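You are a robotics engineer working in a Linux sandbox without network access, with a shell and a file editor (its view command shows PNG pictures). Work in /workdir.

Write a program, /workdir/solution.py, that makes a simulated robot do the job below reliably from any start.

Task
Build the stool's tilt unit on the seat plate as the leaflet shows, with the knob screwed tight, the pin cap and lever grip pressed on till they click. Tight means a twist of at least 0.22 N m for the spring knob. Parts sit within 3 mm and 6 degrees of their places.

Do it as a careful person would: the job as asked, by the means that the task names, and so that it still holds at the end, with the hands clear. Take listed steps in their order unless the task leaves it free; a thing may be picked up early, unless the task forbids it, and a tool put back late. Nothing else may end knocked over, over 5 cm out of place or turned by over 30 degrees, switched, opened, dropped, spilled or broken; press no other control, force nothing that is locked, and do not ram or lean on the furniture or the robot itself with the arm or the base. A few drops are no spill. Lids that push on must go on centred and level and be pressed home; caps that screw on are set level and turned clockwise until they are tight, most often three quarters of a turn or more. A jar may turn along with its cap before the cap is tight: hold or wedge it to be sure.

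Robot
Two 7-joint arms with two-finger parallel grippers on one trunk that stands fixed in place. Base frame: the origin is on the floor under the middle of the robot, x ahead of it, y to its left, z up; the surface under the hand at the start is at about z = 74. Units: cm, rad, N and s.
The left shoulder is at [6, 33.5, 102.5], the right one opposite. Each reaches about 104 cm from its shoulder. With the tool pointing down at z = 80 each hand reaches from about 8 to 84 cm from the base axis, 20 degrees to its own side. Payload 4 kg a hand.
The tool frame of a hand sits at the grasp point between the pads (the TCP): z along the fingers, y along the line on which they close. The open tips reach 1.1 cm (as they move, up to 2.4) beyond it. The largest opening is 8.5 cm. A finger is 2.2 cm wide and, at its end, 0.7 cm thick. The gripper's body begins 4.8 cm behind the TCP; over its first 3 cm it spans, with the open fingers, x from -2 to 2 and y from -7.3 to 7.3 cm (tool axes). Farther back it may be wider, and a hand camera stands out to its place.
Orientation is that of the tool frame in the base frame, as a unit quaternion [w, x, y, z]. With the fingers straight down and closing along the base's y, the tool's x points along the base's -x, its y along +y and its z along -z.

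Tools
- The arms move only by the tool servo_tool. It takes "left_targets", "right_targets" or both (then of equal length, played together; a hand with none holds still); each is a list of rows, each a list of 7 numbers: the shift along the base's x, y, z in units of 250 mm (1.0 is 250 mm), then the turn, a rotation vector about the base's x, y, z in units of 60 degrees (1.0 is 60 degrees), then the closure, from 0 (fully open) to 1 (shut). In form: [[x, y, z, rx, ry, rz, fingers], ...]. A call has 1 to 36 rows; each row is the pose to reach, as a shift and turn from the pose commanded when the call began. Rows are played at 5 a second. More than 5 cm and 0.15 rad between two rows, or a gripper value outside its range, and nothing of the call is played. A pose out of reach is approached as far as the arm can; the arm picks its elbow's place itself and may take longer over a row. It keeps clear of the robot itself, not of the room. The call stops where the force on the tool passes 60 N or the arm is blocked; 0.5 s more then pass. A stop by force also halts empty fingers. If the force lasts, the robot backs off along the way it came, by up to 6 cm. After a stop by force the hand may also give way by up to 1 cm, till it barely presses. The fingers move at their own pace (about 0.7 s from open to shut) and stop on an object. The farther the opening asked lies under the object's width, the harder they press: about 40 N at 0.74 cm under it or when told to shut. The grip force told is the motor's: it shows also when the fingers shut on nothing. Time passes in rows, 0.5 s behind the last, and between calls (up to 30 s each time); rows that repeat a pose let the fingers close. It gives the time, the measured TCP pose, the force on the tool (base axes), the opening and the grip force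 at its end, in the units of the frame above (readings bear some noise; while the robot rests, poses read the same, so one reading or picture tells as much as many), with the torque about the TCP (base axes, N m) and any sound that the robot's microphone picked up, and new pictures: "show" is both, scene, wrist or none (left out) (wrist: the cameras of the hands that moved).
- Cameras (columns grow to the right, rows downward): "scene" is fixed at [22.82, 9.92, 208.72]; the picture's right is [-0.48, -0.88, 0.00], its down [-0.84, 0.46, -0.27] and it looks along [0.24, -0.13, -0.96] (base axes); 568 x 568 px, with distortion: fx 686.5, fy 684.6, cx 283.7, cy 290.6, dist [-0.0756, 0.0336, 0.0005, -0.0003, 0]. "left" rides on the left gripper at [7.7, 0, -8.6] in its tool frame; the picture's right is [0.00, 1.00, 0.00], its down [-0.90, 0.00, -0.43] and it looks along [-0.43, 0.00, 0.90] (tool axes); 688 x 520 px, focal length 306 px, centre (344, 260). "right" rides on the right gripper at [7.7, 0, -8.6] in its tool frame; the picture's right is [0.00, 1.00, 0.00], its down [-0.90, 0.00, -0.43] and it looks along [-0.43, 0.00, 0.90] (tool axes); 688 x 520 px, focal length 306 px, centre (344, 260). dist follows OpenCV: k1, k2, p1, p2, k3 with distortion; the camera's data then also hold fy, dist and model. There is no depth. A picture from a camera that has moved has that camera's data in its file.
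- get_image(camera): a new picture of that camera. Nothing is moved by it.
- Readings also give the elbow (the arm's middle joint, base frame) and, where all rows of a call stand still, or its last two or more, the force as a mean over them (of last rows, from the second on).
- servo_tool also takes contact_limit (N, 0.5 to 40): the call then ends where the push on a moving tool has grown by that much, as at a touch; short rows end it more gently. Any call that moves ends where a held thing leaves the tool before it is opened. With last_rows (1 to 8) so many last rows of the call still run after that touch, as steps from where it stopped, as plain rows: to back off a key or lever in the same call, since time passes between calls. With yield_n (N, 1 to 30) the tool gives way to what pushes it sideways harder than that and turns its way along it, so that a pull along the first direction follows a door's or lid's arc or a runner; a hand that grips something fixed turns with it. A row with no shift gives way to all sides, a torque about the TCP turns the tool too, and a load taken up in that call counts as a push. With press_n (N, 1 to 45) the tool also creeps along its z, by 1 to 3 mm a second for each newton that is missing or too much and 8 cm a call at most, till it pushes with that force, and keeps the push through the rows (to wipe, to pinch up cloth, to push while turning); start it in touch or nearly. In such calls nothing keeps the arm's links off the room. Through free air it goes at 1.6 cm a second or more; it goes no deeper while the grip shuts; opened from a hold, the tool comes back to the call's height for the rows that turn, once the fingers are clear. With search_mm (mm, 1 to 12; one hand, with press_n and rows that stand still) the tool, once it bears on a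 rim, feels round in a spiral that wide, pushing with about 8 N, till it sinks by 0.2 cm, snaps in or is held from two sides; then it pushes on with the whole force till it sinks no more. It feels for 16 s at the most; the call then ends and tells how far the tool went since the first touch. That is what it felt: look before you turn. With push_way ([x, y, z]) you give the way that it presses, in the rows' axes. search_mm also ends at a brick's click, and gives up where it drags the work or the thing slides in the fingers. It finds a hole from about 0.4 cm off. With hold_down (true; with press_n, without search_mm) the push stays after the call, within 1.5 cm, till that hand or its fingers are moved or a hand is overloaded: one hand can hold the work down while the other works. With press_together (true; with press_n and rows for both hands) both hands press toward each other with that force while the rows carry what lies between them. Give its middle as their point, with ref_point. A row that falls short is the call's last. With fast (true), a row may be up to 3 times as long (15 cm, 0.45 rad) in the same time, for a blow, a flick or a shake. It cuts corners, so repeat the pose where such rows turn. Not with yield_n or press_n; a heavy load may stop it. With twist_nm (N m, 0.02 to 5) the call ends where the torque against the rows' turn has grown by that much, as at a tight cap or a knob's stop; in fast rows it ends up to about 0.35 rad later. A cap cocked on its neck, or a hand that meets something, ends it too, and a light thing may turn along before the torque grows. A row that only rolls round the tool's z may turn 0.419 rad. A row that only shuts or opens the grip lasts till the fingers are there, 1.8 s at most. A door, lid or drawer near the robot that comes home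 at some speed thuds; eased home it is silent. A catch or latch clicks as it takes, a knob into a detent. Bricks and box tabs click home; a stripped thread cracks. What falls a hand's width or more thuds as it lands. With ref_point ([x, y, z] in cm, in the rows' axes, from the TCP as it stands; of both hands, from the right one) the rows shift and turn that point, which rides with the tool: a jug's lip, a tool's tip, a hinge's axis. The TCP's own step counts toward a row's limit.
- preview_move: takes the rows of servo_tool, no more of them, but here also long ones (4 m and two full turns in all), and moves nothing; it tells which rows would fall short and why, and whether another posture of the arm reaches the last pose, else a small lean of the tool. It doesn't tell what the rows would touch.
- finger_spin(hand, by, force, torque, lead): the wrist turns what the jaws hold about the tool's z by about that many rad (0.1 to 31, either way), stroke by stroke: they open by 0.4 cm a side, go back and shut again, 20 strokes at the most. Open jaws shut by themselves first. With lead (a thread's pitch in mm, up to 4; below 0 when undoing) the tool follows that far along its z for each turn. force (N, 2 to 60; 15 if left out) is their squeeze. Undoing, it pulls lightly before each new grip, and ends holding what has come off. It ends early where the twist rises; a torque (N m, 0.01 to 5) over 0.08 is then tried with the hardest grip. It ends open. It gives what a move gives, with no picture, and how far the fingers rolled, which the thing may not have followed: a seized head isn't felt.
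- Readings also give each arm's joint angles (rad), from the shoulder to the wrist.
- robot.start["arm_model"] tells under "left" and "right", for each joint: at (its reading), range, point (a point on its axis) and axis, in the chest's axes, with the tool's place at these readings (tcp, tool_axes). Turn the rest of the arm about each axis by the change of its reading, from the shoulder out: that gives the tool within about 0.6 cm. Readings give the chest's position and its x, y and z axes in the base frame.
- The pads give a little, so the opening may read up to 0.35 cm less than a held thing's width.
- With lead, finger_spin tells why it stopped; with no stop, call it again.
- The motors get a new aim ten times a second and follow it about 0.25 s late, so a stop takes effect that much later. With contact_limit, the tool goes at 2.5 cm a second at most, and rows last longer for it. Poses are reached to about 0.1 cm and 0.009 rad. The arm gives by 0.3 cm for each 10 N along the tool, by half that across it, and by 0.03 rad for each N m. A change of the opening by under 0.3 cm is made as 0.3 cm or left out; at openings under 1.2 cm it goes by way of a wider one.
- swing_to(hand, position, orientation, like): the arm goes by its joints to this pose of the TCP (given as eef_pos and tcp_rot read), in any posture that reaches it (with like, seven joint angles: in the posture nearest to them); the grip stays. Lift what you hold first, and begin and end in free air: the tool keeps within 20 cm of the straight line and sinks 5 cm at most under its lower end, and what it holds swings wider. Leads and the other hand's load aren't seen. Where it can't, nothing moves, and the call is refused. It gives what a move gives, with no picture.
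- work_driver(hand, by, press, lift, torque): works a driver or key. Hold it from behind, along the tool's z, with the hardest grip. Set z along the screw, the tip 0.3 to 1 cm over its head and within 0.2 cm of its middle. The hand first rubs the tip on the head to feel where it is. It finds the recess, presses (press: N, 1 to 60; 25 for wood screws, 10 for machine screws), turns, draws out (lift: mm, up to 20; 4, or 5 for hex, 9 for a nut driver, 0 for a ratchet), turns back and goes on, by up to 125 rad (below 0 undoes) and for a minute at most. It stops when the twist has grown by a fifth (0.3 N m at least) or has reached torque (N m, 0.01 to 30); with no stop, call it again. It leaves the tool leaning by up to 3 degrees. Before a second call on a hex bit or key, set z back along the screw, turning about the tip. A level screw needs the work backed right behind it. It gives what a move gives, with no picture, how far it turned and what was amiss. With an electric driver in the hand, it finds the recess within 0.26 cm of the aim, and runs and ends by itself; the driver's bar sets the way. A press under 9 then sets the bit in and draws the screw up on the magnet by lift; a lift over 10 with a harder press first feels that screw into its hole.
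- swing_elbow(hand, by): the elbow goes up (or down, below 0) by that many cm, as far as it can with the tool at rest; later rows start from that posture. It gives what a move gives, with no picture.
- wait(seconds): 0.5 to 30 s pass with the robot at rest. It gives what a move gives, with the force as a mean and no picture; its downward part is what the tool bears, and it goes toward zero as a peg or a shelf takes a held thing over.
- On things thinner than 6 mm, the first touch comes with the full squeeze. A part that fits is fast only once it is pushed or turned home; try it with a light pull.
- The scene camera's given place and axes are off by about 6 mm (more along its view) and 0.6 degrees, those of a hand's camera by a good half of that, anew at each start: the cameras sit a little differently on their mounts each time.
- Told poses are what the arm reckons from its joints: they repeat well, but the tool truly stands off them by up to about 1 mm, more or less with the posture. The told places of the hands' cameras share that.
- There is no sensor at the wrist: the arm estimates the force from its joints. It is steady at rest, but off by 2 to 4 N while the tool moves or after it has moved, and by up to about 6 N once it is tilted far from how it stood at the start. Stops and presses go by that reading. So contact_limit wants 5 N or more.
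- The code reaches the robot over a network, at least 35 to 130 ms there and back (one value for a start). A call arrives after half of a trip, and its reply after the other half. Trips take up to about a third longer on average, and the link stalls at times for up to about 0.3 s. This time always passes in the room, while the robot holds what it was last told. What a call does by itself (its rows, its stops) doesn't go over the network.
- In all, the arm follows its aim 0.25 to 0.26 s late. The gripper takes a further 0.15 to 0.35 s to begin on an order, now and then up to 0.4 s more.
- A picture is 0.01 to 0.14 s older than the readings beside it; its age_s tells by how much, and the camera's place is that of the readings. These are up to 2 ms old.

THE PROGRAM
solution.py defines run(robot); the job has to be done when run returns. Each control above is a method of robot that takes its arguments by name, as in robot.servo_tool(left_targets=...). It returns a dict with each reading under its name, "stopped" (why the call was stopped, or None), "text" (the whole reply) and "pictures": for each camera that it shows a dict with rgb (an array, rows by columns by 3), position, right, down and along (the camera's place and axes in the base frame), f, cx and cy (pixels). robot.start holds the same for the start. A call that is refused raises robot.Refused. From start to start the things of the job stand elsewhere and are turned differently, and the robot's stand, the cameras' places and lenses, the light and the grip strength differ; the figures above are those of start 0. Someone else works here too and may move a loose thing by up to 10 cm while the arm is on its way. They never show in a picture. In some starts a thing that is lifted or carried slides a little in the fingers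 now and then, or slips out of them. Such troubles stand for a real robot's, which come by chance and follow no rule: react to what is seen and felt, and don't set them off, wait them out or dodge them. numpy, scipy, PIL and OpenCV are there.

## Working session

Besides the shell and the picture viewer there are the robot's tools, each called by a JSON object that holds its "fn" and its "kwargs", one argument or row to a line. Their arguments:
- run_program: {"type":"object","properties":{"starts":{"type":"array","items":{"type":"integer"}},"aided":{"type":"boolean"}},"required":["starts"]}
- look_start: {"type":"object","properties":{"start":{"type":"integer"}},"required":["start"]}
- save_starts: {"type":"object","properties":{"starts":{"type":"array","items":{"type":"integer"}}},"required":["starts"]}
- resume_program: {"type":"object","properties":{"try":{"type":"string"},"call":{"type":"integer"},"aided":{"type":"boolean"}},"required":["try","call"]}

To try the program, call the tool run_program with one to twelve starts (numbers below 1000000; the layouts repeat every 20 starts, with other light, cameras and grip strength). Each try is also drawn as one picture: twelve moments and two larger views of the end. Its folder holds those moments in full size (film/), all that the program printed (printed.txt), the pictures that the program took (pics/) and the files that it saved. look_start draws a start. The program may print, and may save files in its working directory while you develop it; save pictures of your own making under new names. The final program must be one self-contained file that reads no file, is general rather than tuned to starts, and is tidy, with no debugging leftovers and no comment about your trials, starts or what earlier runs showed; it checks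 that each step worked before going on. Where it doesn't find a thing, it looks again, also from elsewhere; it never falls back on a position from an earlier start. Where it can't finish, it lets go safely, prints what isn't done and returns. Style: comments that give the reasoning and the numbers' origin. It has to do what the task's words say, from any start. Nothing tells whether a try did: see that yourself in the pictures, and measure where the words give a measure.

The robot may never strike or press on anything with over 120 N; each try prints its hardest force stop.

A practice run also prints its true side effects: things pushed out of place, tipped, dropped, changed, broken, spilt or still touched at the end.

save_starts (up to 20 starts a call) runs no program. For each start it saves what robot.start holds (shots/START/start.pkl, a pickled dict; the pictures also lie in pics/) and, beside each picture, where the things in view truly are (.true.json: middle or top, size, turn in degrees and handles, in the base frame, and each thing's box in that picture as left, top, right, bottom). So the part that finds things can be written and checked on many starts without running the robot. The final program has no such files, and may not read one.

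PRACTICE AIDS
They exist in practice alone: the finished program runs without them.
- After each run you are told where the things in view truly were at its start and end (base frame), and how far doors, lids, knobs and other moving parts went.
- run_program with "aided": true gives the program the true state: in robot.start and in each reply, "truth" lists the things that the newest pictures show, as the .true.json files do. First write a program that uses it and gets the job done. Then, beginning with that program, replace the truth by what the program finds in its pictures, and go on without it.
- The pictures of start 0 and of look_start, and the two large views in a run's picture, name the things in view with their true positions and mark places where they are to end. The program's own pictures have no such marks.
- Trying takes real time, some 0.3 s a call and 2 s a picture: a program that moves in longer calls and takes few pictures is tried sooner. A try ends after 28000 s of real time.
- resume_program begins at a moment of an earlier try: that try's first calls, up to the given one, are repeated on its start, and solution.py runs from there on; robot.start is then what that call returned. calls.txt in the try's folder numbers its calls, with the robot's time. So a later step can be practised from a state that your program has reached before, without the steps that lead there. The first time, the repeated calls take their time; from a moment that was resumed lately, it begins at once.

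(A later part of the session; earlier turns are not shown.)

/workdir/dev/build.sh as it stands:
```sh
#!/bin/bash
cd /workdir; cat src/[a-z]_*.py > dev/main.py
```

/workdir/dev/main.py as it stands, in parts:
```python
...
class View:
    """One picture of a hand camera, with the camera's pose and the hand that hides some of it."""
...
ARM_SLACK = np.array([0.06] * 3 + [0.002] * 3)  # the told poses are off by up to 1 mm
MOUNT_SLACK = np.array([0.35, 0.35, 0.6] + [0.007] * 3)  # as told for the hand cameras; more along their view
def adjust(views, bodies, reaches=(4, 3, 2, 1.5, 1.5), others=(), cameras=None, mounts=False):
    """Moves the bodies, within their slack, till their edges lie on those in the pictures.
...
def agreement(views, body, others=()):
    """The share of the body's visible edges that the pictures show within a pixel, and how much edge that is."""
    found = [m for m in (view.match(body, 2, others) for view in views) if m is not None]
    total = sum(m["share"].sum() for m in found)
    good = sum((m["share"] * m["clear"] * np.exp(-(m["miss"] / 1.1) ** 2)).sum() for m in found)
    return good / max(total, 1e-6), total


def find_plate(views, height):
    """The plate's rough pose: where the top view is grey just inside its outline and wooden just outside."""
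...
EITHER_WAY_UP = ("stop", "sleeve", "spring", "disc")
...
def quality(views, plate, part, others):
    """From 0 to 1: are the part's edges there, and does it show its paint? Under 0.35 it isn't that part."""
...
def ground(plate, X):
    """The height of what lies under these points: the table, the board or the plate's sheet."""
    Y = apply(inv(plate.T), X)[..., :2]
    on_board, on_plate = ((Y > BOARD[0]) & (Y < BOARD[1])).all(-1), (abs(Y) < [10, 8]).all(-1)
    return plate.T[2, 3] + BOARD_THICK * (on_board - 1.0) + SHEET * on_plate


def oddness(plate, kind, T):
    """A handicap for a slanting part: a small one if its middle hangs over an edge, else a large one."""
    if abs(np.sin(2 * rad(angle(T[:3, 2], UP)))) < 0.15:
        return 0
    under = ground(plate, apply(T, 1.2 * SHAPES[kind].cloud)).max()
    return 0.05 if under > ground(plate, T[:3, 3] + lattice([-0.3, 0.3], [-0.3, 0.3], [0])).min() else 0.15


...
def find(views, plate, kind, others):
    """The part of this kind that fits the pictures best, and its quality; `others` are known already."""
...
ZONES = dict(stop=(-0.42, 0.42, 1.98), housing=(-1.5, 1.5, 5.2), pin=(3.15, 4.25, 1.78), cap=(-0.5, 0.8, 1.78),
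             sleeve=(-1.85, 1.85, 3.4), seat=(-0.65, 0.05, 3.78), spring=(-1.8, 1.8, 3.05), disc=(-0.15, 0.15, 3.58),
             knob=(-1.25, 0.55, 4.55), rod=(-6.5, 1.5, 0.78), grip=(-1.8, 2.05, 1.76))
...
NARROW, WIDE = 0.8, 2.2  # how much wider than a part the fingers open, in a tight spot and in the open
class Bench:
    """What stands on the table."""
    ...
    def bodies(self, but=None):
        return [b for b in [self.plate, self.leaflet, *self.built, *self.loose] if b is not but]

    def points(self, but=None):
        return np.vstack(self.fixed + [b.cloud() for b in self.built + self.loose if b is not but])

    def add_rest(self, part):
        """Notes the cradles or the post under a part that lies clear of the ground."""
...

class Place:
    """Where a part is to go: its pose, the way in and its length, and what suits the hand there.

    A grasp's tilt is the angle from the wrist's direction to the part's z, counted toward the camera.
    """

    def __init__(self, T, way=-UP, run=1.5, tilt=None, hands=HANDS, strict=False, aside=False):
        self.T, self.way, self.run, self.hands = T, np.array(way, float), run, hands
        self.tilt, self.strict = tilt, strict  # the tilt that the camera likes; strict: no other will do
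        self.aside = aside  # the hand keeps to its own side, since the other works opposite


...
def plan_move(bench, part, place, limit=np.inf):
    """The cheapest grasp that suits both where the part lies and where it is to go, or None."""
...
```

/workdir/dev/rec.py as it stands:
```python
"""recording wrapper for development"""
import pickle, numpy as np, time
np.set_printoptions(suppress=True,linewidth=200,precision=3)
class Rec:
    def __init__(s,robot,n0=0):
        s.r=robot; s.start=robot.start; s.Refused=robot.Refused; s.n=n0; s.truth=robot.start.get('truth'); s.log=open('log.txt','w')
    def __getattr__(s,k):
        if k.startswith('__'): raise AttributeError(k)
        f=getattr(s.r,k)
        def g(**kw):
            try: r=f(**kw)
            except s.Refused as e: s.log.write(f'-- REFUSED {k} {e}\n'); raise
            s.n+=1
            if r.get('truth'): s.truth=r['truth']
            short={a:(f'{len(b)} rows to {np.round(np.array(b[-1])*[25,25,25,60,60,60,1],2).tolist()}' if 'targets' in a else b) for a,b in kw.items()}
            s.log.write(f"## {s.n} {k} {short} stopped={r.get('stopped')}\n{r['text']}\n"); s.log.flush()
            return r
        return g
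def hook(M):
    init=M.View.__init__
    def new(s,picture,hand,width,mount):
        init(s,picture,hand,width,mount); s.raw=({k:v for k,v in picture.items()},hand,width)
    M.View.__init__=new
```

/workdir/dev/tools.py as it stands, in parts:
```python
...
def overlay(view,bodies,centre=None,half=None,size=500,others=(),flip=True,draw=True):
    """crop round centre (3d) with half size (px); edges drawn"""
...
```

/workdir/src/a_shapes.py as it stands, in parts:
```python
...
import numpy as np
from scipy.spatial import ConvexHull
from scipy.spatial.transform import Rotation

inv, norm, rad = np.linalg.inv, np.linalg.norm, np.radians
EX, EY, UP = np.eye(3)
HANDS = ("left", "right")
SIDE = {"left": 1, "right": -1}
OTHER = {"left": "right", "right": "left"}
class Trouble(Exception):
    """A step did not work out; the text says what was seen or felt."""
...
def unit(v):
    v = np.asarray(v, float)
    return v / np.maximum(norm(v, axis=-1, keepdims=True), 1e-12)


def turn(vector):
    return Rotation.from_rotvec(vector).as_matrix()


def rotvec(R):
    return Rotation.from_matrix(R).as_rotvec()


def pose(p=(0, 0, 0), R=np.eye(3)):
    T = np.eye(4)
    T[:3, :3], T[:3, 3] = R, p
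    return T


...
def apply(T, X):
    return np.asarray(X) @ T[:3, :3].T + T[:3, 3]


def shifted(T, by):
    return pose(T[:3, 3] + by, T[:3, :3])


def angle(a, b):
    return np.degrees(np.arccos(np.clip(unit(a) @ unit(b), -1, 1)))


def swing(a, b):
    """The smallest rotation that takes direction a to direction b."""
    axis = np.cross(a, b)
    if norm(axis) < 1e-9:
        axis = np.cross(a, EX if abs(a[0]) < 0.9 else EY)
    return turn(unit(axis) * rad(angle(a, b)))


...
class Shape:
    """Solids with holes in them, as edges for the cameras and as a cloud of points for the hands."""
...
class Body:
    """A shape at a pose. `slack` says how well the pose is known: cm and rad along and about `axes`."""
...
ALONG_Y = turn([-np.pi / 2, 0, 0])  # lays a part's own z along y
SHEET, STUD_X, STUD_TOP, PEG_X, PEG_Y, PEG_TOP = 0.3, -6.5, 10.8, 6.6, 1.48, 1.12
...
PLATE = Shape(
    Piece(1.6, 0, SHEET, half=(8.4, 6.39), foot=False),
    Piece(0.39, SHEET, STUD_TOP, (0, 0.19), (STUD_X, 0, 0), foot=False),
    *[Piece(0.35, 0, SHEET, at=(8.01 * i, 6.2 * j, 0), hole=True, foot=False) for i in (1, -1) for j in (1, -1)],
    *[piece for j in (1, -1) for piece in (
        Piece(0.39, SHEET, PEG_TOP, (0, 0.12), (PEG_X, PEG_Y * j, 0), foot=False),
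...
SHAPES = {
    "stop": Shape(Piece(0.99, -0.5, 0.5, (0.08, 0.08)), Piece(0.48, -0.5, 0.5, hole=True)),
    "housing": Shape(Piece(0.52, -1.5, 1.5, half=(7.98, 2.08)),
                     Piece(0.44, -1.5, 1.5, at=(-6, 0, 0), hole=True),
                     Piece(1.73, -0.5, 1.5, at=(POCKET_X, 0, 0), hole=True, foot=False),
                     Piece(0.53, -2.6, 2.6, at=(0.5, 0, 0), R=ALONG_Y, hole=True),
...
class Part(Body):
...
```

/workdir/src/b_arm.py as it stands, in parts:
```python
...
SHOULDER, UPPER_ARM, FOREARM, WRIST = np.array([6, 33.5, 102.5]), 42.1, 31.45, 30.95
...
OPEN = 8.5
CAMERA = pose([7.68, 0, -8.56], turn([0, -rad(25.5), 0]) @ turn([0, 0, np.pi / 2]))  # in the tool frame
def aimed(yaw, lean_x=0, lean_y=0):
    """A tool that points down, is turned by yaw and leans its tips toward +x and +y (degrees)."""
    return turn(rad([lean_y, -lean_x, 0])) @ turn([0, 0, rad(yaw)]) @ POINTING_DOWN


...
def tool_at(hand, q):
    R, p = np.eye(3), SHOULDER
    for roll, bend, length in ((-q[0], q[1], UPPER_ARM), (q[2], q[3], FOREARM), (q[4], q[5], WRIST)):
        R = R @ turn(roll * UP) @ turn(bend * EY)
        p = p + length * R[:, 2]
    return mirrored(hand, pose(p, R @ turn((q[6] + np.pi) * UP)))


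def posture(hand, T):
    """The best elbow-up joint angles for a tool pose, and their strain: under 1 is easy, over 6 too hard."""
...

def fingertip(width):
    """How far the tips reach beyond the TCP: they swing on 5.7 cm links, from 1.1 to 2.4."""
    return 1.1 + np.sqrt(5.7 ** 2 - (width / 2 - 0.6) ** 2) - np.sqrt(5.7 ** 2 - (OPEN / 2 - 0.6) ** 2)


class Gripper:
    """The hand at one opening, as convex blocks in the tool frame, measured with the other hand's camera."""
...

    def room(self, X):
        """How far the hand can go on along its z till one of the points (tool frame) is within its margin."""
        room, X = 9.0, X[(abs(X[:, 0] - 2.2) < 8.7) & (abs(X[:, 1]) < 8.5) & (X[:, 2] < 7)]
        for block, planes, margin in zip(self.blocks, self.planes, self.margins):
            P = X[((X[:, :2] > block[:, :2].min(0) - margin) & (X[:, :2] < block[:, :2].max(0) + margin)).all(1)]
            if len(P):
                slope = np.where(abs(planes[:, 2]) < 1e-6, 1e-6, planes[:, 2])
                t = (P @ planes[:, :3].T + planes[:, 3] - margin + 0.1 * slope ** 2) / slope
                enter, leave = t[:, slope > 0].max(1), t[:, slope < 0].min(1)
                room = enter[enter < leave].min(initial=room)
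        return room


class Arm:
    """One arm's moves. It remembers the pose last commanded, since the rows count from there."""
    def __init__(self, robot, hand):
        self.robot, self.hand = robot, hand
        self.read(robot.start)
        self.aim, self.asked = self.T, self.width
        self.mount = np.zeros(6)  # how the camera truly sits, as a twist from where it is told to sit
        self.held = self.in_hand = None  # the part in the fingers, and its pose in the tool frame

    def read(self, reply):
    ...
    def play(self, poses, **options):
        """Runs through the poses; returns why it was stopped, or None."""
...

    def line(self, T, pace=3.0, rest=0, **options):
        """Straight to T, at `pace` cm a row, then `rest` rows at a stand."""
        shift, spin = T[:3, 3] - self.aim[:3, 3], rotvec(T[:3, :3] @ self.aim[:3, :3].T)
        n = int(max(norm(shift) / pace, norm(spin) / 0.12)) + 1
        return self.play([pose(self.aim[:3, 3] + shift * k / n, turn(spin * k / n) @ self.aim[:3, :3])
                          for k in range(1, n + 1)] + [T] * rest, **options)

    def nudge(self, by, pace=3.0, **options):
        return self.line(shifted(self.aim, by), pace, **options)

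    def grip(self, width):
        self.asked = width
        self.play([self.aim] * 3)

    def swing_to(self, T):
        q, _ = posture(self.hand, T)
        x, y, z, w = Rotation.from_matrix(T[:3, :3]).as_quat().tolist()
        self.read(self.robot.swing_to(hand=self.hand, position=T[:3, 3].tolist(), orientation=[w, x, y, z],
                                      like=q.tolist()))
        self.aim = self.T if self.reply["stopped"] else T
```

View /workdir/start0/pics/000_scene.png

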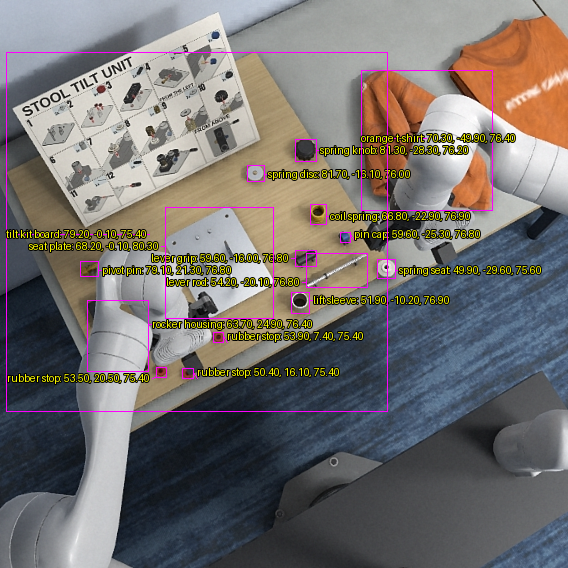

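View /workdir/start0/pics/000_left.png

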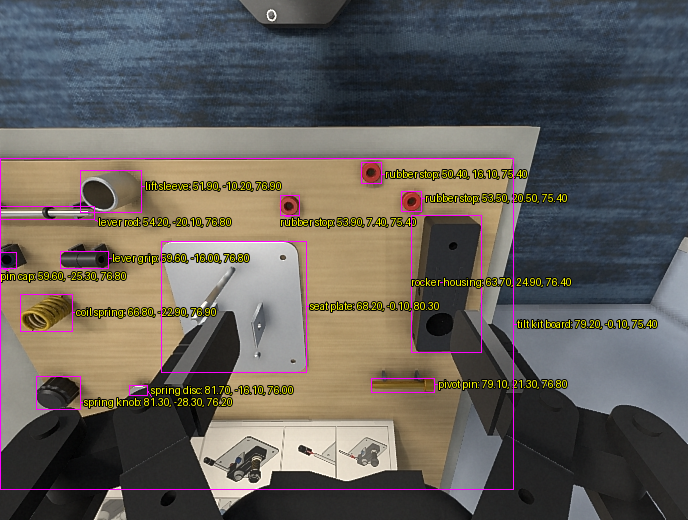

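```bash
cd /workdir; bash dev/build.sh; time python t10.py 20 23; cat runs/011_start20/log.txt | head -60
```

```text
start 23 [64.615 -3.702]
  stop    13.4s cost 1.8 left  tilt 30 mid x -0.85 depth 0.29 open+2.2 lean 30/30 strain 0.0/0.0
  stop     8.3s cost 1.1 right tilt 10 mid x -0.38 depth 0.24 open+2.2 lean 10/10 strain 0.0/0.0
  stop     8.1s NONE at [-20.102   8.608   0.083]
  housing  0.3s cost 1.1 left  tilt 10 mid x -4.12 depth 0.84 open+2.2 lean 10/10 strain 0.0/0.0
  pin      0.9s cost 2.6 left  tilt 60 mid x -1.03 depth 0.27 open+2.2 lean 30/30 strain 0.1/0.0
  cap      1.2s cost 2.8 right tilt -110 mid x -1.13 depth -0.02 open+2.2 lean 20/20 strain 0.0/0.0
  sleeve   0.3s cost 0.9 left  tilt 20 mid x -0.57 depth -0.34 open+2.2 lean 20/20 strain 0.0/0.0
  seat     1.8s cost 1.3 right tilt 0 mid x 0.00 depth 0.25 open+2.2 lean 0/0 strain 0.0/0.0
  spring   0.3s cost 0.9 right tilt 20 mid x -0.57 depth -0.09 open+2.2 lean 20/20 strain 0.0/0.0
  disc     0.2s cost 0.8 right tilt 20 mid x 0.00 depth 0.66 open+2.2 lean 20/20 strain 0.0/0.0
  knob     0.0s NONE at [ 18.163 -25.852   1.3  ]
  rod      0.1s cost 0.6 right tilt -100 mid x 2.31 depth 1.44 open+2.2 lean 10/10 strain 0.0/0.0
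  grip     0.4s cost 1.1 right tilt -100 mid x 0.51 depth 0.32 open+2.2 lean 10/10 strain 0.0/0.0
start 20 [68.186 -0.153]
  stop    20.1s cost 1.7 left  tilt 30 mid x -0.85 depth 0.29 open+2.2 lean 29/30 strain 0.0/0.0
  stop    14.7s NONE at [-17.76   16.209   0.5  ]
  stop     0.7s cost 1.3 left  tilt 20 mid x -0.80 depth 0.31 open+2.2 lean 20/20 strain 0.0/0.0
  housing  0.3s cost 1.2 left  tilt 0 mid x 3.47 depth 0.05 open+2.2 lean 1/0 strain 0.0/0.0
  pin      0.8s cost 2.8 left  tilt 60 mid x -1.03 depth 0.27 open+2.2 lean 31/30 strain 0.3/0.0
  cap      1.0s cost 2.8 right tilt -110 mid x -1.13 depth -0.02 open+2.2 lean 20/20 strain 0.0/0.0
  sleeve   0.3s cost 0.9 right tilt 20 mid x -0.57 depth -0.34 open+2.2 lean 20/20 strain 0.0/0.0
  seat     2.1s cost 1.3 right tilt 0 mid x 0.00 depth 0.25 open+2.2 lean 0/0 strain 0.0/0.0
  spring   0.2s cost 0.9 right tilt 20 mid x -0.57 depth -0.09 open+2.2 lean 20/20 strain 0.0/0.0
  disc     0.1s cost 0.8 right tilt 20 mid x 0.00 depth 0.61 open+2.2 lean 20/20 strain 0.0/0.0
  knob     0.0s NONE at [ 13.125 -28.16    1.295]
  rod      0.1s cost 0.6 right tilt -100 mid x 2.31 depth 1.44 open+2.2 lean 10/12 strain 0.0/0.0
  grip     0.4s cost 1.1 right tilt -100 mid x 0.51 depth 0.32 open+2.2 lean 10/12 strain 0.0/0.0
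## 1 swing_to {'hand': 'right', 'position': [40.0, -42.0, 102.0], 'orientation': [0.0, 0.2588190451025207, 0.9659258262890682, 0.0], 'like': [-1.1956074147959996, 0.280825136224994, -1.1986942064328177, 1.8017097971149683, 0.2758001065079598, 1.247186478689892, 2.5388870289468843]} stopped=None
t: 2.8
left_eef_pos: [52.39, 24.22, 101.79]
left_tcp_rot: [0.001, 0.0, 1.0, 0.0]
left_wrist_force: [0.1, -0.1, 0.0]
left_moment: [0.15, 0.08, 0.08]
left_gripper_width: 8.52
left_grasp_force: 0.0
left_joint angles: [-0.387, 0.6, -1.002, 1.403, 0.503, 1.407, 2.531]
left_elbow: [27.29, 42.58, 137.51]
right_eef_pos: [39.99, -42.04, 102.01]
right_tcp_rot: [-0.001, 0.257, 0.966, 0.001]
right_wrist_force: [-0.5, -1.4, -0.1]
right_moment: [0.14, 0.05, 0.06]
right_gripper_width: 8.52
right_grasp_force: 0.0
right_joint angles: [-1.157, 0.319, -1.152, 1.77, 0.304, 1.255, 2.548]
right_elbow: [10.31, -45.01, 142.6]
chest position: [0.01, -0.02, 102.47]
chest axes: [[1.0, 0.0, 0.0], [0.0, 1.0, 0.0], [0.0, 0.0, 1.0]]
## 2 swing_to {'hand': 'left', 'position': [53.563323543133755, 5.333618004482025, 103.44], 'orientation': [0.0, -0.08715574274765815, 0.9961946980917454, 0.0], 'like': [0.288031656415541, 0.6433297168006717, -0.5165363440578473, 1.0528442021873126, 0.3012754286675067, 1.5137119469681437, 2.2347648566812515]} stopped=None
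t: 5.2
left_eef_pos: [53.59, 5.31, 103.46]
left_tcp_rot: [-0.001, -0.086, 0.996, 0.0]
left_wrist_force: [-0.1, -1.5, -0.3]
left_moment: [0.17, 0.0, -0.02]
left_gripper_width: 8.52
left_grasp_force: 0.0
left_joint angles: [0.278, 0.654, -0.522, 1.045, 0.307, 1.511, 2.243]
left_elbow: [30.6, 26.6, 136.11]
right_eef_pos: [40.01, -42.02, 102.01]
right_tcp_rot: [-0.001, 0.257, 0.966, 0.001]
right_wrist_force: [-0.5, -1.5, -0.1]
right_moment: [0.16, 0.04, 0.05]
right_gripper_width: 8.52
right_grasp_force: 0.0
right_joint angles: [-1.155, 0.321, -1.15, 1.768, 0.304, 1.255, 2.548]
right_elbow: [10.31, -45.01, 142.6]
chest position: [0.01, -0.02, 102.47]
chest axes: [[1.0, 0.0, 0.0], [0.0, 1.0, 0.0], [0.0, 0.0, 1.0]]
## 3 servo_tool {'left_targets': '2 rows to [0.0, 0.0, 0.0, 0.0, 0.0, 0.0, 0.0]'} stopped=None
t: 6.2
left_eef_pos: [53.59, 5.35, 103.44]
left_tcp_rot: [-0.001, -0.086, 0.996, -0.001]
left_wrist_force: [0.0, -1.4, -0.2]
left_mean force: [-0.04, -1.43, -0.25]
left_moment: [0.15, -0.01, -0.02]
left_gripper_width: 8.52
left_grasp_force: 0.1
left_joint angles: [0.276, 0.654, -0.524, 1.047, 0.307, 1.511, 2.244]
left_elbow: [30.58, 26.69, 136.11]
right_eef_pos: [40.01, -42.02, 102.0]
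right_tcp_rot: [-0.001, 0.257, 0.966, 0.001]
right_wrist_force: [-0.6, -1.6, 0.0]
right_mean force: [-0.47, -1.5, -0.08]
right_moment: [0.17, 0.03, 0.06]
right_gripper_width: 8.52
right_grasp_force: 0.1
right_joint angles: [-1.155, 0.321, -1.15, 1.768, 0.304, 1.255, 2.548]
right_elbow: [10.31, -45.01, 142.6]
real	1m43.885s
user	1m43.504s
sys	0m0.568s
```

```bash
cd /workdir; ls runs/011_start20; head -12 runs/011_start20/calls.txt | cut -c1-200; wc -l runs/011_start20/calls.txt; grep -c '^## ' runs/011_start20/log.txt; grep -A3 -E 'contact_limit' runs/011_start20/log.txt | cut -c1-300; python -c "
import json
for t in json.load(open('shots/0/pics/000_scene.true.json'))['things']: print(t)
" 2>/dev/null | cut -c1-260 || ls shots/0/pics
```

```text
cal.pkl
calls.txt
film
film.png
log.txt
parts.pkl
pics
printed.txt
solution.py
survey.pkl
1 2.8 s swing_to
2 5.2 s swing_to
3 6.2 s servo_tool
4 6.3 s get_image
5 8.4 s swing_to
6 9.4 s servo_tool
7 9.5 s get_image
8 12.2 s swing_to
9 13.1 s servo_tool
10 13.2 s get_image
11 20.4 s swing_to
12 21.3 s servo_tool
40 runs/011_start20/calls.txt
40
## 22 servo_tool {'left_targets': '14 rows to [0.0, 0.0, -2.0, 0.0, 0.0, 0.0, 1.0]', 'contact_limit': 6} stopped=stopped in row 10 (left hand): the force on the tool changed by as much as was asked; the commanded pose now lies on the row's line, as far along as the tool got
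t: 38.8
left_eef_pos: [63.07, 5.53, 77.68]
left_tcp_rot: [-0.002, 0.985, 0.174, -0.001]
{'name': 'rubber stop', 'centre': [53.5, 20.5, 75.4], 'size': [2.0, 2.0, 1.0], 'yaw': 138.0, 'tilt': 0, 'foot_top_z': [74.9, 75.9], 'box': [156, 367, 166, 377]}
{'name': 'rubber stop', 'centre': [50.4, 16.1, 75.4], 'size': [2.0, 2.0, 1.0], 'yaw': -109.0, 'tilt': 0, 'foot_top_z': [74.9, 75.9], 'box': [182, 368, 193, 378]}
{'name': 'rubber stop', 'centre': [53.9, 7.4, 75.4], 'size': [2.0, 2.0, 1.0], 'yaw': 81.0, 'tilt': 0, 'foot_top_z': [74.9, 75.9], 'box': [213, 332, 223, 342]}
{'name': 'rocker housing', 'centre': [63.7, 24.9, 76.4], 'size': [5.2, 17.0, 3.0], 'yaw': -90.0, 'tilt': 0, 'foot_top_z': [74.9, 77.9], 'box': [87, 300, 148, 371]}
{'name': 'pivot pin', 'centre': [79.1, 21.3, 76.8], 'size': [1.8, 1.8, 8.6], 'yaw': 0.0, 'tilt': 90, 'foot_top_z': [75.8, 77.8], 'box': [80, 261, 98, 276]}
{'name': 'lift sleeve', 'centre': [51.9, -10.2, 76.9], 'size': [3.4, 3.4, 4.0], 'yaw': -55.0, 'tilt': 0, 'foot_top_z': [74.9, 78.9], 'box': [291, 292, 309, 313]}
{'name': 'spring seat', 'centre': [49.9, -29.6, 75.6], 'size': [3.8, 3.8, 1.4], 'yaw': -66.0, 'tilt': 0, 'foot_top_z': [74.9, 76.3], 'box': [377, 259, 395, 278]}
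{'name': 'coil spring', 'centre': [66.8, -22.9, 76.9], 'size': [3.1, 3.1, 4.0], 'yaw': 150.0, 'tilt': 0, 'foot_top_z': [74.9, 78.9], 'box': [310, 204, 326, 224]}
{'name': 'spring disc', 'centre': [81.7, -16.1, 76.0], 'size': [3.6, 3.6, 0.3], 'yaw': -90.0, 'tilt': 0, 'foot_top_z': [75.9, 76.2], 'box': [247, 165, 264, 181]}
{'name': 'lever rod', 'centre': [54.2, -20.1, 76.8], 'size': [1.3, 1.3, 14.0], 'yaw': -180.0, 'tilt': 90, 'foot_top_z': [76.0, 77.6], 'box': [306, 253, 367, 287]}
{'name': 'pin cap', 'centre': [59.6, -25.3, 76.8], 'size': [1.8, 1.8, 1.6], 'yaw': 0.0, 'tilt': 90, 'foot_top_z': [75.8, 77.8], 'box': [340, 232, 350, 242]}
{'name': 'spring knob', 'centre': [81.3, -28.3, 76.2], 'size': [4.6, 4.6, 2.6], 'yaw': -4.0, 'tilt': 0, 'foot_top_z': [74.9, 77.5], 'box': [295, 139, 316, 161]}
{'name': 'lever grip', 'centre': [59.6, -16.0, 76.8], 'size': [1.8, 1.8, 4.2], 'yaw': 0.0, 'tilt': 90, 'foot_top_z': [75.8, 77.8], 'box': [295, 250, 316, 266]}
{'name': 'seat plate', 'centre': [68.2, -0.1, 80.3], 'size': [16.0, 20.0, 10.8], 'yaw': -90.0, 'tilt': 0, 'foot_top_z': [74.9, 85.7], 'box': [165, 207, 273, 318]}
{'name': 'tilt kit board', 'centre': [79.2, -0.1, 75.4], 'size': [62.0, 60.0, 2.7], 'yaw': -90.0, 'tilt': 0, 'foot_top_z': [74.0, 76.7], 'box': [6, 52, 387, 411]}
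{'name': 'orange t-shirt', 'centre': [70.3, -49.9, 76.4], 'corners': [[50.8, -56.2, 74.6], [78.4, -60.3, 76.1], [90.6, -49.9, 75.7], [64.8, -35.4, 77.1]], 'top_z': 81.6, 'own_corners': [[51.5, -50.3, 74.2], [67.8, -47.2, 74.1], [60.3, -41.3, 74.1], [69.7, -61.
```

```bash
cd /workdir; python - <<'EOF'
import re
p='src/b_arm.py'; s=open(p).read()
s=s.replace('''def fingertip(width):''','''def within_reach(hand, T, reach=70.5):
    """The pose, leant about the TCP till the wrist is near enough to the shoulder for a bent elbow."""
    for _ in range(40):
        wrist = T[:3, 3] - WRIST * T[:3, 2] - SHOULDER * [1, SIDE[hand], 1]
        if norm(wrist) > reach:
            T = pose(T[:3, 3], turn(rad(1.5) * unit(np.cross(T[:3, 2], wrist))) @ T[:3, :3])
    return T


def between(A, B, pace):
    """Poses from A (left out) straight to B, at most `pace` cm and 0.11 rad apart."""
    shift, spin = B[:3, 3] - A[:3, 3], rotvec(B[:3, :3] @ A[:3, :3].T)
    n = int(max(norm(shift) / pace, norm(spin) / 0.11)) + 1
    return [pose(A[:3, 3] + shift * k / n, turn(spin * k / n) @ A[:3, :3]) for k in range(1, n + 1)]


def fingertip(width):''')
s=s.replace('''    def room(self, X):
        """How far the hand''','''    def touches(self, X, margin):
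        X = X[((X > self.corners.min(0) - margin) & (X < self.corners.max(0) + margin)).all(1)]
        return any(((X @ planes[:, :3].T + planes[:, 3]).max(1) < margin).any() for planes in self.planes)

    def room(self, X):
        """How far the hand''')
a=s.index('    def line(self, T'); b=s.index('    def nudge(')
s=s[:a]+'''    def line(self, T, pace=3.0, rest=0, **options):
        """Straight to T, at `pace` cm a row, then `rest` rows at a stand."""
        return self.play(between(self.aim, T, pace) + [T] * rest, **options)

'''+s[b:]
open(p,'w').write(s)
p='src/a_shapes.py'; s=open(p).read()
s=s.replace("from scipy.spatial import ConvexHull\n","from scipy.spatial import ConvexHull, cKDTree\n")
open(p,'w').write(s)
p='src/e_plan.py'; s=open(p).read()
s=s.replace('''

class Place:''','''
    def route(self, hand, A, B, width, load=np.zeros((0, 3))):
        """A path from A to B that keeps hand and load (points in the tool frame) 1.2 cm off everything, and
        no higher, so that a part that slips out doesn't fall far. The tool turns as it would if the joints
        went straight to their goal, which keeps them within their ranges."""
        X, gripper = self.points(), Gripper.at(width)
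        tree = cKDTree(X)
        qa, qb = (posture(hand, within_reach(hand, T, 73))[0] for T in (A, B))
        reach = max(70.5, *(norm(T[:3, 3] - WRIST * T[:3, 2] - SHOULDER * [1, SIDE[hand], 1]) + 0.1 for T in (A, B)))
        shares = np.linspace(0, 1, int(max(norm(B[:3, 3] - A[:3, 3]) / 1.2, abs(qb - qa).max() / 0.08)) + 2)
        path = [A] + [pose((1 - s) * A[:3, 3] + s * B[:3, 3], tool_at(hand, qa + s * (qb - qa))[:3, :3])
                      for s in shares[1:-1]] + [B]
        raised = lambda T, z: within_reach(hand, pose([*T[:2, 3], z], T[:3, :3]), reach)

        def blocked(T):
            low = apply(T, np.vstack([gripper.corners, load]))
            return ((low[:, 2] < ground(self.plate, low) + 1.2).any() or gripper.touches(apply(inv(T), X), 1.2)
                    or (tree.query(apply(T, load), distance_upper_bound=1.2)[0] < 2).any())

        heights = []
        for T in path:
            heights.append(T[2, 3])
            while blocked(raised(T, heights[-1])) and heights[-1] < self.plate.T[2, 3] + 25:
                heights[-1] += 0.7
        heights = np.max([np.r_[heights[1:], 0], heights, np.r_[0, heights[:-1]]], axis=0)
        heights = np.minimum(np.maximum.accumulate(heights), np.maximum.accumulate(heights[::-1])[::-1])
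        return [raised(T, z) for T, z in zip(path, heights)] + [B]


class Place:''',1)
open(p,'w').write(s)
EOF
cat > src/g_job.py <<'EOF'


# ---------------------------------------------------------------- the job

KIT = ("housing", "stop", "stop", "stop", "cap", "spring", "pin", "knob", "grip", "disc", "seat", "rod", "sleeve")
HOVER = 5.0


def correction(kind, T, goal):
    """The move that brings a part from T to the goal; a round one isn't turned about its axis."""
    way = goal[:3, 2] * (np.sign(goal[:3, 2] @ T[:3, 2]) if kind in EITHER_WAY_UP else 1)
    R = goal[:3, :3] @ T[:3, :3].T if kind == "housing" else swing(T[:3, 2], way)
    return pose(goal[:3, 3] - R @ T[:3, 3], R)


class Job:
    def __init__(self, robot):
        self.robot = robot
        self.arms = {hand: Arm(robot, hand) for hand in HANDS}

    def picture(self, arm):
        reply = self.robot.get_image(camera=arm.hand)
        return View(reply["pictures"][arm.hand], arm.hand, arm.width, arm.mount)

    def look(self, arm, eye, R):
        arm.swing_to(pose(eye - R @ CAMERA[:3, 3], R))
        arm.play([arm.aim] * 2)
        return self.picture(arm)

    def overhead(self, arm, T):
        """The pose raised so far that a swing, which may sink by 5 cm, stays above the unit."""
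        lowest = apply(T, Gripper.at(OPEN).corners)[:, 2].min()
        return within_reach(arm.hand, shifted(T, max(self.plate.T[2, 3] + 17 - lowest, 0) * UP), 69.5)

    def park(self, arm):
        if hasattr(self, "plate"):
            arm.line(self.overhead(arm, arm.aim), 4)
        arm.swing_to(pose([40, 42 * SIDE[arm.hand], 102], aimed(30 * SIDE[arm.hand])))
        arm.parked = True

    def go(self, arm, T, opening):
        """Takes the empty hand to T, from above."""
        other = self.arms[OTHER[arm.hand]]
        if not other.parked and other.held is None:
            self.park(other)
        if not arm.parked:
            arm.line(self.overhead(arm, arm.aim), 4)
        arm.swing_to(self.overhead(arm, T))
        arm.asked, arm.parked = min(opening, OPEN), False
        if arm.line(T, 3, rest=2):
            raise Trouble("the hand met something on its way down")

    def calibrate(self):
        self.views = views = []
        plate = None
        self.park(self.arms["right"])
        for arm in self.arms.values():
            s = SIDE[arm.hand]
            if plate is None:
                views.append(self.look(arm, np.array([46, 4, 112]), aimed(10)))
                plate = self.plate = Body(Shape(PLATE.solids[0]), find_plate(views, 74.9 + SHEET), (1, 1, 0.3, 1e-4, 1e-4, 0.05))
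                adjust(views, [plate], (12, 8, 6, 4, 3, 2), cameras=MOUNT_SLACK)
            at = lambda x, y, z: apply(plate.T, [x, y * s, z])
            for eye, R in ((at(-20, 22, 32), aimed(10 * s, 0, 0)), (at(-3, 22, 32), aimed(10 * s, 8, 0)),
                           (at(-4, -10, 28), aimed(110 * s, 15, -12 * s)), (at(-2, 16, 27), aimed(240 * s, 15, -15 * s)),
                           (at(-10, 16, 30), aimed(200 * s, 0, 0))):
                views.append(self.look(arm, eye, R))
            if arm.hand == "left":
                R = aimed(200 * s, 0, 0)
                arm.asked = 0
                arm.line(pose(at(-5, 6, 18), R))
                arm.line(pose(at(-5, 6, SHEET + fingertip(0) + 1.0), R), rest=2)
                arm.nudge(-2 * UP, 0.15, contact_limit=6)
                self.touch = arm.T[2, 3] - fingertip(0) - SHEET
                arm.nudge(17 * UP)
                arm.asked = OPEN
                arm.nudge(1 * UP)
                self.park(arm)
        self.arms["right"].parked = False
        plate.T[2, 3], plate.slack[2] = self.touch, 0.001
        adjust(views, [plate], (20, 16, 12, 8, 6, 4, 3), cameras=ARM_SLACK, mounts=True)
        plate.shape = PLATE
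        adjust(views, [plate], (4, 3, 2, 2, 1.5, 1.5), cameras=ARM_SLACK, mounts=True)
        plate.slack[:] = 1e-4
        self.bench = Bench(plate)
        for kind in KIT:
            part, score = find(views, plate, kind, self.bench.bodies())
            note("found", kind, apply(inv(plate.T), part.T[:3, 3]), score)
            self.bench.loose.append(part)
            self.bench.add_rest(part)

    def pick(self, part, plan):
        arm, width = self.arms[plan.hand], ZONES[part.kind][2]
        self.go(arm, plan.pick @ pose(-HOVER * UP), plan.opening)
        view, others = self.picture(arm), self.bench.bodies(but=part)
        tilt = 0.1 if oddness(self.plate, part.kind, part.T) else 0.002
        seen = Part(part.kind, part.T, (0.3, 0.3, 0.04, tilt, tilt, 0.1))
        adjust([view], [seen], (6, 4, 3, 2, 1.5, 1.5), others)
        score = quality([view], self.plate, seen, others)
        note("hover", part.kind, seen.T[:3, 3] - part.T[:3, 3], score, view=view, bodies=[seen])
        if score < 0.3:
            raise Trouble(f"the {part.kind} is not where it was")
        pick = correction(part.kind, part.T, seen.T) @ plan.pick
        arm.line(pick @ pose(-2.5 * UP), 1.5)
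        if arm.line(pick, 0.5, rest=1, contact_limit=10):
            raise Trouble(f"the fingers met something at the {part.kind}")
        arm.grip(width - 0.75)
        note("grip", arm.width, width, arm.reply[arm.hand + "_grasp_force"], arm.force)
        if abs(arm.width - width + 0.15) > 0.35:
            raise Trouble(f"the fingers did not close on the {part.kind}")
        self.bench.loose.remove(part)
        arm.held, arm.in_hand = part, inv(arm.T) @ pick @ plan.in_hand
        arm.in_hand[1, 3] = 0
        arm.nudge(2 * UP, 0.7)

    def carry(self, arm, T):
        path = self.bench.route(arm.hand, arm.aim, T, arm.width, apply(arm.in_hand, arm.held.shape.cloud))
        poses = [P for A, B in zip([arm.aim] + path, path) for P in between(A, B, 2)]
        if arm.play(poses + [T] * 2):
            raise Trouble("stopped: " + arm.reply["stopped"])

    def sight(self, arm):
        """Where the held part is against the plate, from one picture of both."""
        view, kind = self.picture(arm), arm.held.kind
        held = Part(kind, view.tool @ arm.in_hand)
        adjust([view], [self.plate, *self.bench.built], (3, 2, 1.5), [held], cameras=ARM_SLACK)
        held = Part(kind, view.tool @ arm.in_hand, (0.08, 0.03, 0.08, 0.005, 0.015, 0.005))
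        held.axes = view.tool[:3, :3]
        adjust([view], [held], (5, 4, 3, 2, 1.5, 1.5), self.bench.bodies())
        G = inv(view.tool) @ held.T
        note("sight", kind, "cam", view.error[:3], "in hand", G[:3, 3] - arm.in_hand[:3, 3], np.degrees(rotvec(G[:3, :3] @ arm.in_hand[:3, :3].T)),
             agreement([view], held, self.bench.bodies()), view=view, bodies=[held, self.plate, *self.bench.built])
        arm.in_hand = G
        return held.T

    def insert(self, arm, place, drop):
        kind = arm.held.kind
        self.carry(arm, shifted(drop, -place.way * place.run))
        move = correction(kind, self.sight(arm), shifted(place.T, -place.way * place.run))
        arm.line(move @ arm.aim, 0.5, rest=1)
        goal = shifted(arm.aim, place.way * place.run)
        left = lambda: (goal[:3, 3] - arm.T[:3, 3]) @ place.way
        for k in range(3):
            arm.line(shifted(arm.aim, place.way * (left() + 0.3)), 0.35, contact_limit=8)
            note("in", left(), arm.force, arm.reply["stopped"])
            if left() < 0.2:
                break
            arm.play([arm.aim] * 3, press_n=10, search_mm=3, push_way=place.way.tolist())
            note("search", left(), arm.T[:3, 3] - goal[:3, 3], arm.reply["text"][:200])
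        else:
            raise Trouble(f"the {kind} does not go in")

    def press(self, arm, place, force, **options):
        before = arm.T
        arm.play([arm.aim] * 10, press_n=force, push_way=place.way.tolist(), **options)
        note("press", force, arm.T[:3, 3] - before[:3, 3], arm.force, {k: v for k, v in arm.reply.items() if "sound" in k})

    def release(self, arm, place):
        part = arm.held
        arm.grip(ZONES[part.kind][2] + NARROW)
        arm.held = None
        arm.line(arm.aim @ pose(-4 * UP), 1, rest=2)
        view = self.picture(arm)
        part.T, part.slack = place.T.copy(), np.array([0.15, 0.15, 0.15, 0.02, 0.02, 0.02])
        adjust([view], [self.plate, *self.bench.built], (3, 2, 1.5), [part], cameras=ARM_SLACK)
        adjust([view], [part], (4, 3, 2, 1.5), self.bench.bodies())
        note("placed", part.kind, part.T[:3, 3] - place.T[:3, 3], angle(part.T[:3, 2], place.T[:3, 2]),
             agreement([view], part, self.bench.bodies()), view=view, bodies=[part, self.plate, *self.bench.built])
        part.slack = np.array([0.03] * 3 + [0.003] * 3)
        self.bench.built.append(part)

    def fetch(self, kind, place):
        best = None
        for part in self.bench.loose:
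            plan = plan_move(self.bench, part, place, best[1].cost if best else np.inf) if part.kind == kind else None
            best = (part, plan) if plan else best
        if best is None:
            raise Trouble(f"no grasp for the {kind}")
        part, plan = best
        note("plan", kind, plan.hand, plan.cost, plan.in_hand[:3, 3], plan.in_hand[:3, 2])
        self.pick(part, plan)
        self.insert(self.arms[plan.hand], place, plan.drop)
        return self.arms[plan.hand]

    def steps(self):
        at = lambda x, y, z, R=np.eye(3): self.plate.T @ pose([x, y, z], R)
        left = self.plate.T[:3, 1]
        return [("stop", Place(at(STUD_X, 0, 0.8), run=11.1, tilt=35)),
                ("stop", Place(at(PEG_X, -PEG_Y, 0.8), tilt=20)),
                ("stop", Place(at(PEG_X, PEG_Y, 0.8), tilt=20)),
                ("housing", Place(at(-0.5, 0, 2.8), run=10.1, tilt=10)),
                ("pin", Place(at(0, -0.06, 2.8, ALONG_Y), -left, 8, 70, ("left",), aside=True)),
                ("cap", Place(at(0, -3.95, 2.8, ALONG_Y), left, 1.8, -110, ("right",), aside=True)),
                ("sleeve", Place(at(3.8, 0, 4.3), run=2.6, tilt=20)),
                ("seat", Place(at(STUD_X, 0, 5), run=7.1, tilt=20)),
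                ("spring", Place(at(STUD_X, 0, 7.1), run=6.3, tilt=20)),
                ("disc", Place(at(STUD_X, 0, 9.25), run=2.3, tilt=20)),
                ("knob", Place(at(STUD_X, 0, 10.7), run=2, tilt=0, strict=True)),
                ("rod", Place(at(6.8, -5.4, 2.8, ALONG_Y), left, 4.8, -100, ("right",))),
                ("grip", Place(at(6.8, -12.5, 2.8, ALONG_Y), left, 2.8, -100, ("right",)))]

    def step(self, k):
        kind, place = self.steps()[k]
        arm = self.fetch(kind, place)
        self.release(arm, place)


def note(*a, **k):
    pass
EOF
sed -i 's/        self.held = self.in_hand = None  # the part/        self.parked = False\n        self.held = self.in_hand = None  # the part/' src/b_arm.py
cat >> dev/rec.py <<'EOF'

import os, json, cv2
class Dev:
    """notes with overlays, state dumps for resuming"""
    def __init__(s,M,robot,n0=0):
        s.M=M; s.rec=Rec(robot,n0); s.k=0; hook(M); M.note=s.note; s.t0=time.time()
    def note(s,*a,view=None,bodies=None,**k):
        import tools
        f=lambda x: round(float(x),2) if isinstance(x,(float,np.floating)) else tuple(f(y) for y in x) if isinstance(x,tuple) else x.round(2) if isinstance(x,np.ndarray) else x
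        tag=''
        if view is not None:
            s.k+=1; tag=f'<o{s.rec.n:03d}>'
            cv2.imwrite(f'o{s.rec.n:03d}_{a[0]}.jpg',tools.overlay(view,bodies,half=max(60,min(250,1.7*bodies[0].shape.radius*view.f[0]/max(s.M.apply(view.back,bodies[0].T[:3,3])[2],3))),size=400))
            pickle.dump((view.raw,view.mount,view.error,[(getattr(b,'kind','plate'),b.T) for b in bodies]),open(f'v{s.rec.n:03d}.pkl','wb'))
        print(f'[{s.rec.n} {time.time()-s.t0:.0f}s]',*[f(x) for x in a],tag,flush=True)
    def save(s,job,name=''):
        M=s.M; names={id(v):k for k,v in M.SHAPES.items()}; names[id(M.PLATE)]='PLATE'; names[id(M.LEAFLET)]='LEAFLET'
        class P(pickle.Pickler):
            def persistent_id(p,o):
                if o is s.rec: return 'robot'
                if isinstance(o,M.Shape): return names[id(o)]
                if isinstance(o,M.View): return 'view'
        for a in job.arms.values(): a.reply={k:v for k,v in a.reply.items() if k!='pictures'}
        P(open(f'state{s.rec.n:03d}{name}.pkl','wb')).dump(job)
    def load(s,path):
        M=s.M
        class U(pickle.Unpickler):
            def persistent_load(u,k): return s.rec if k=='robot' else None if k=='view' else getattr(M,k) if k in('PLATE','LEAFLET') else M.SHAPES[k]
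        return U(open(path,'rb')).load()
EOF
cat > solution.py <<'EOF'
import sys,pickle,traceback; sys.path.insert(0,'/workdir/dev')
import main as M, rec
def run(robot):
    d=rec.Dev(M,robot); j=M.Job(d.rec); j.calibrate(); d.save(j,'_cal')
    try:
        for k in range(5):
            j.step(k); d.save(j,f'_s{k}')
    except Exception: traceback.print_exc()
EOF
bash dev/build.sh; python -c "import sys; sys.path.insert(0,'dev'); import main"
```

```text
(no output)
```

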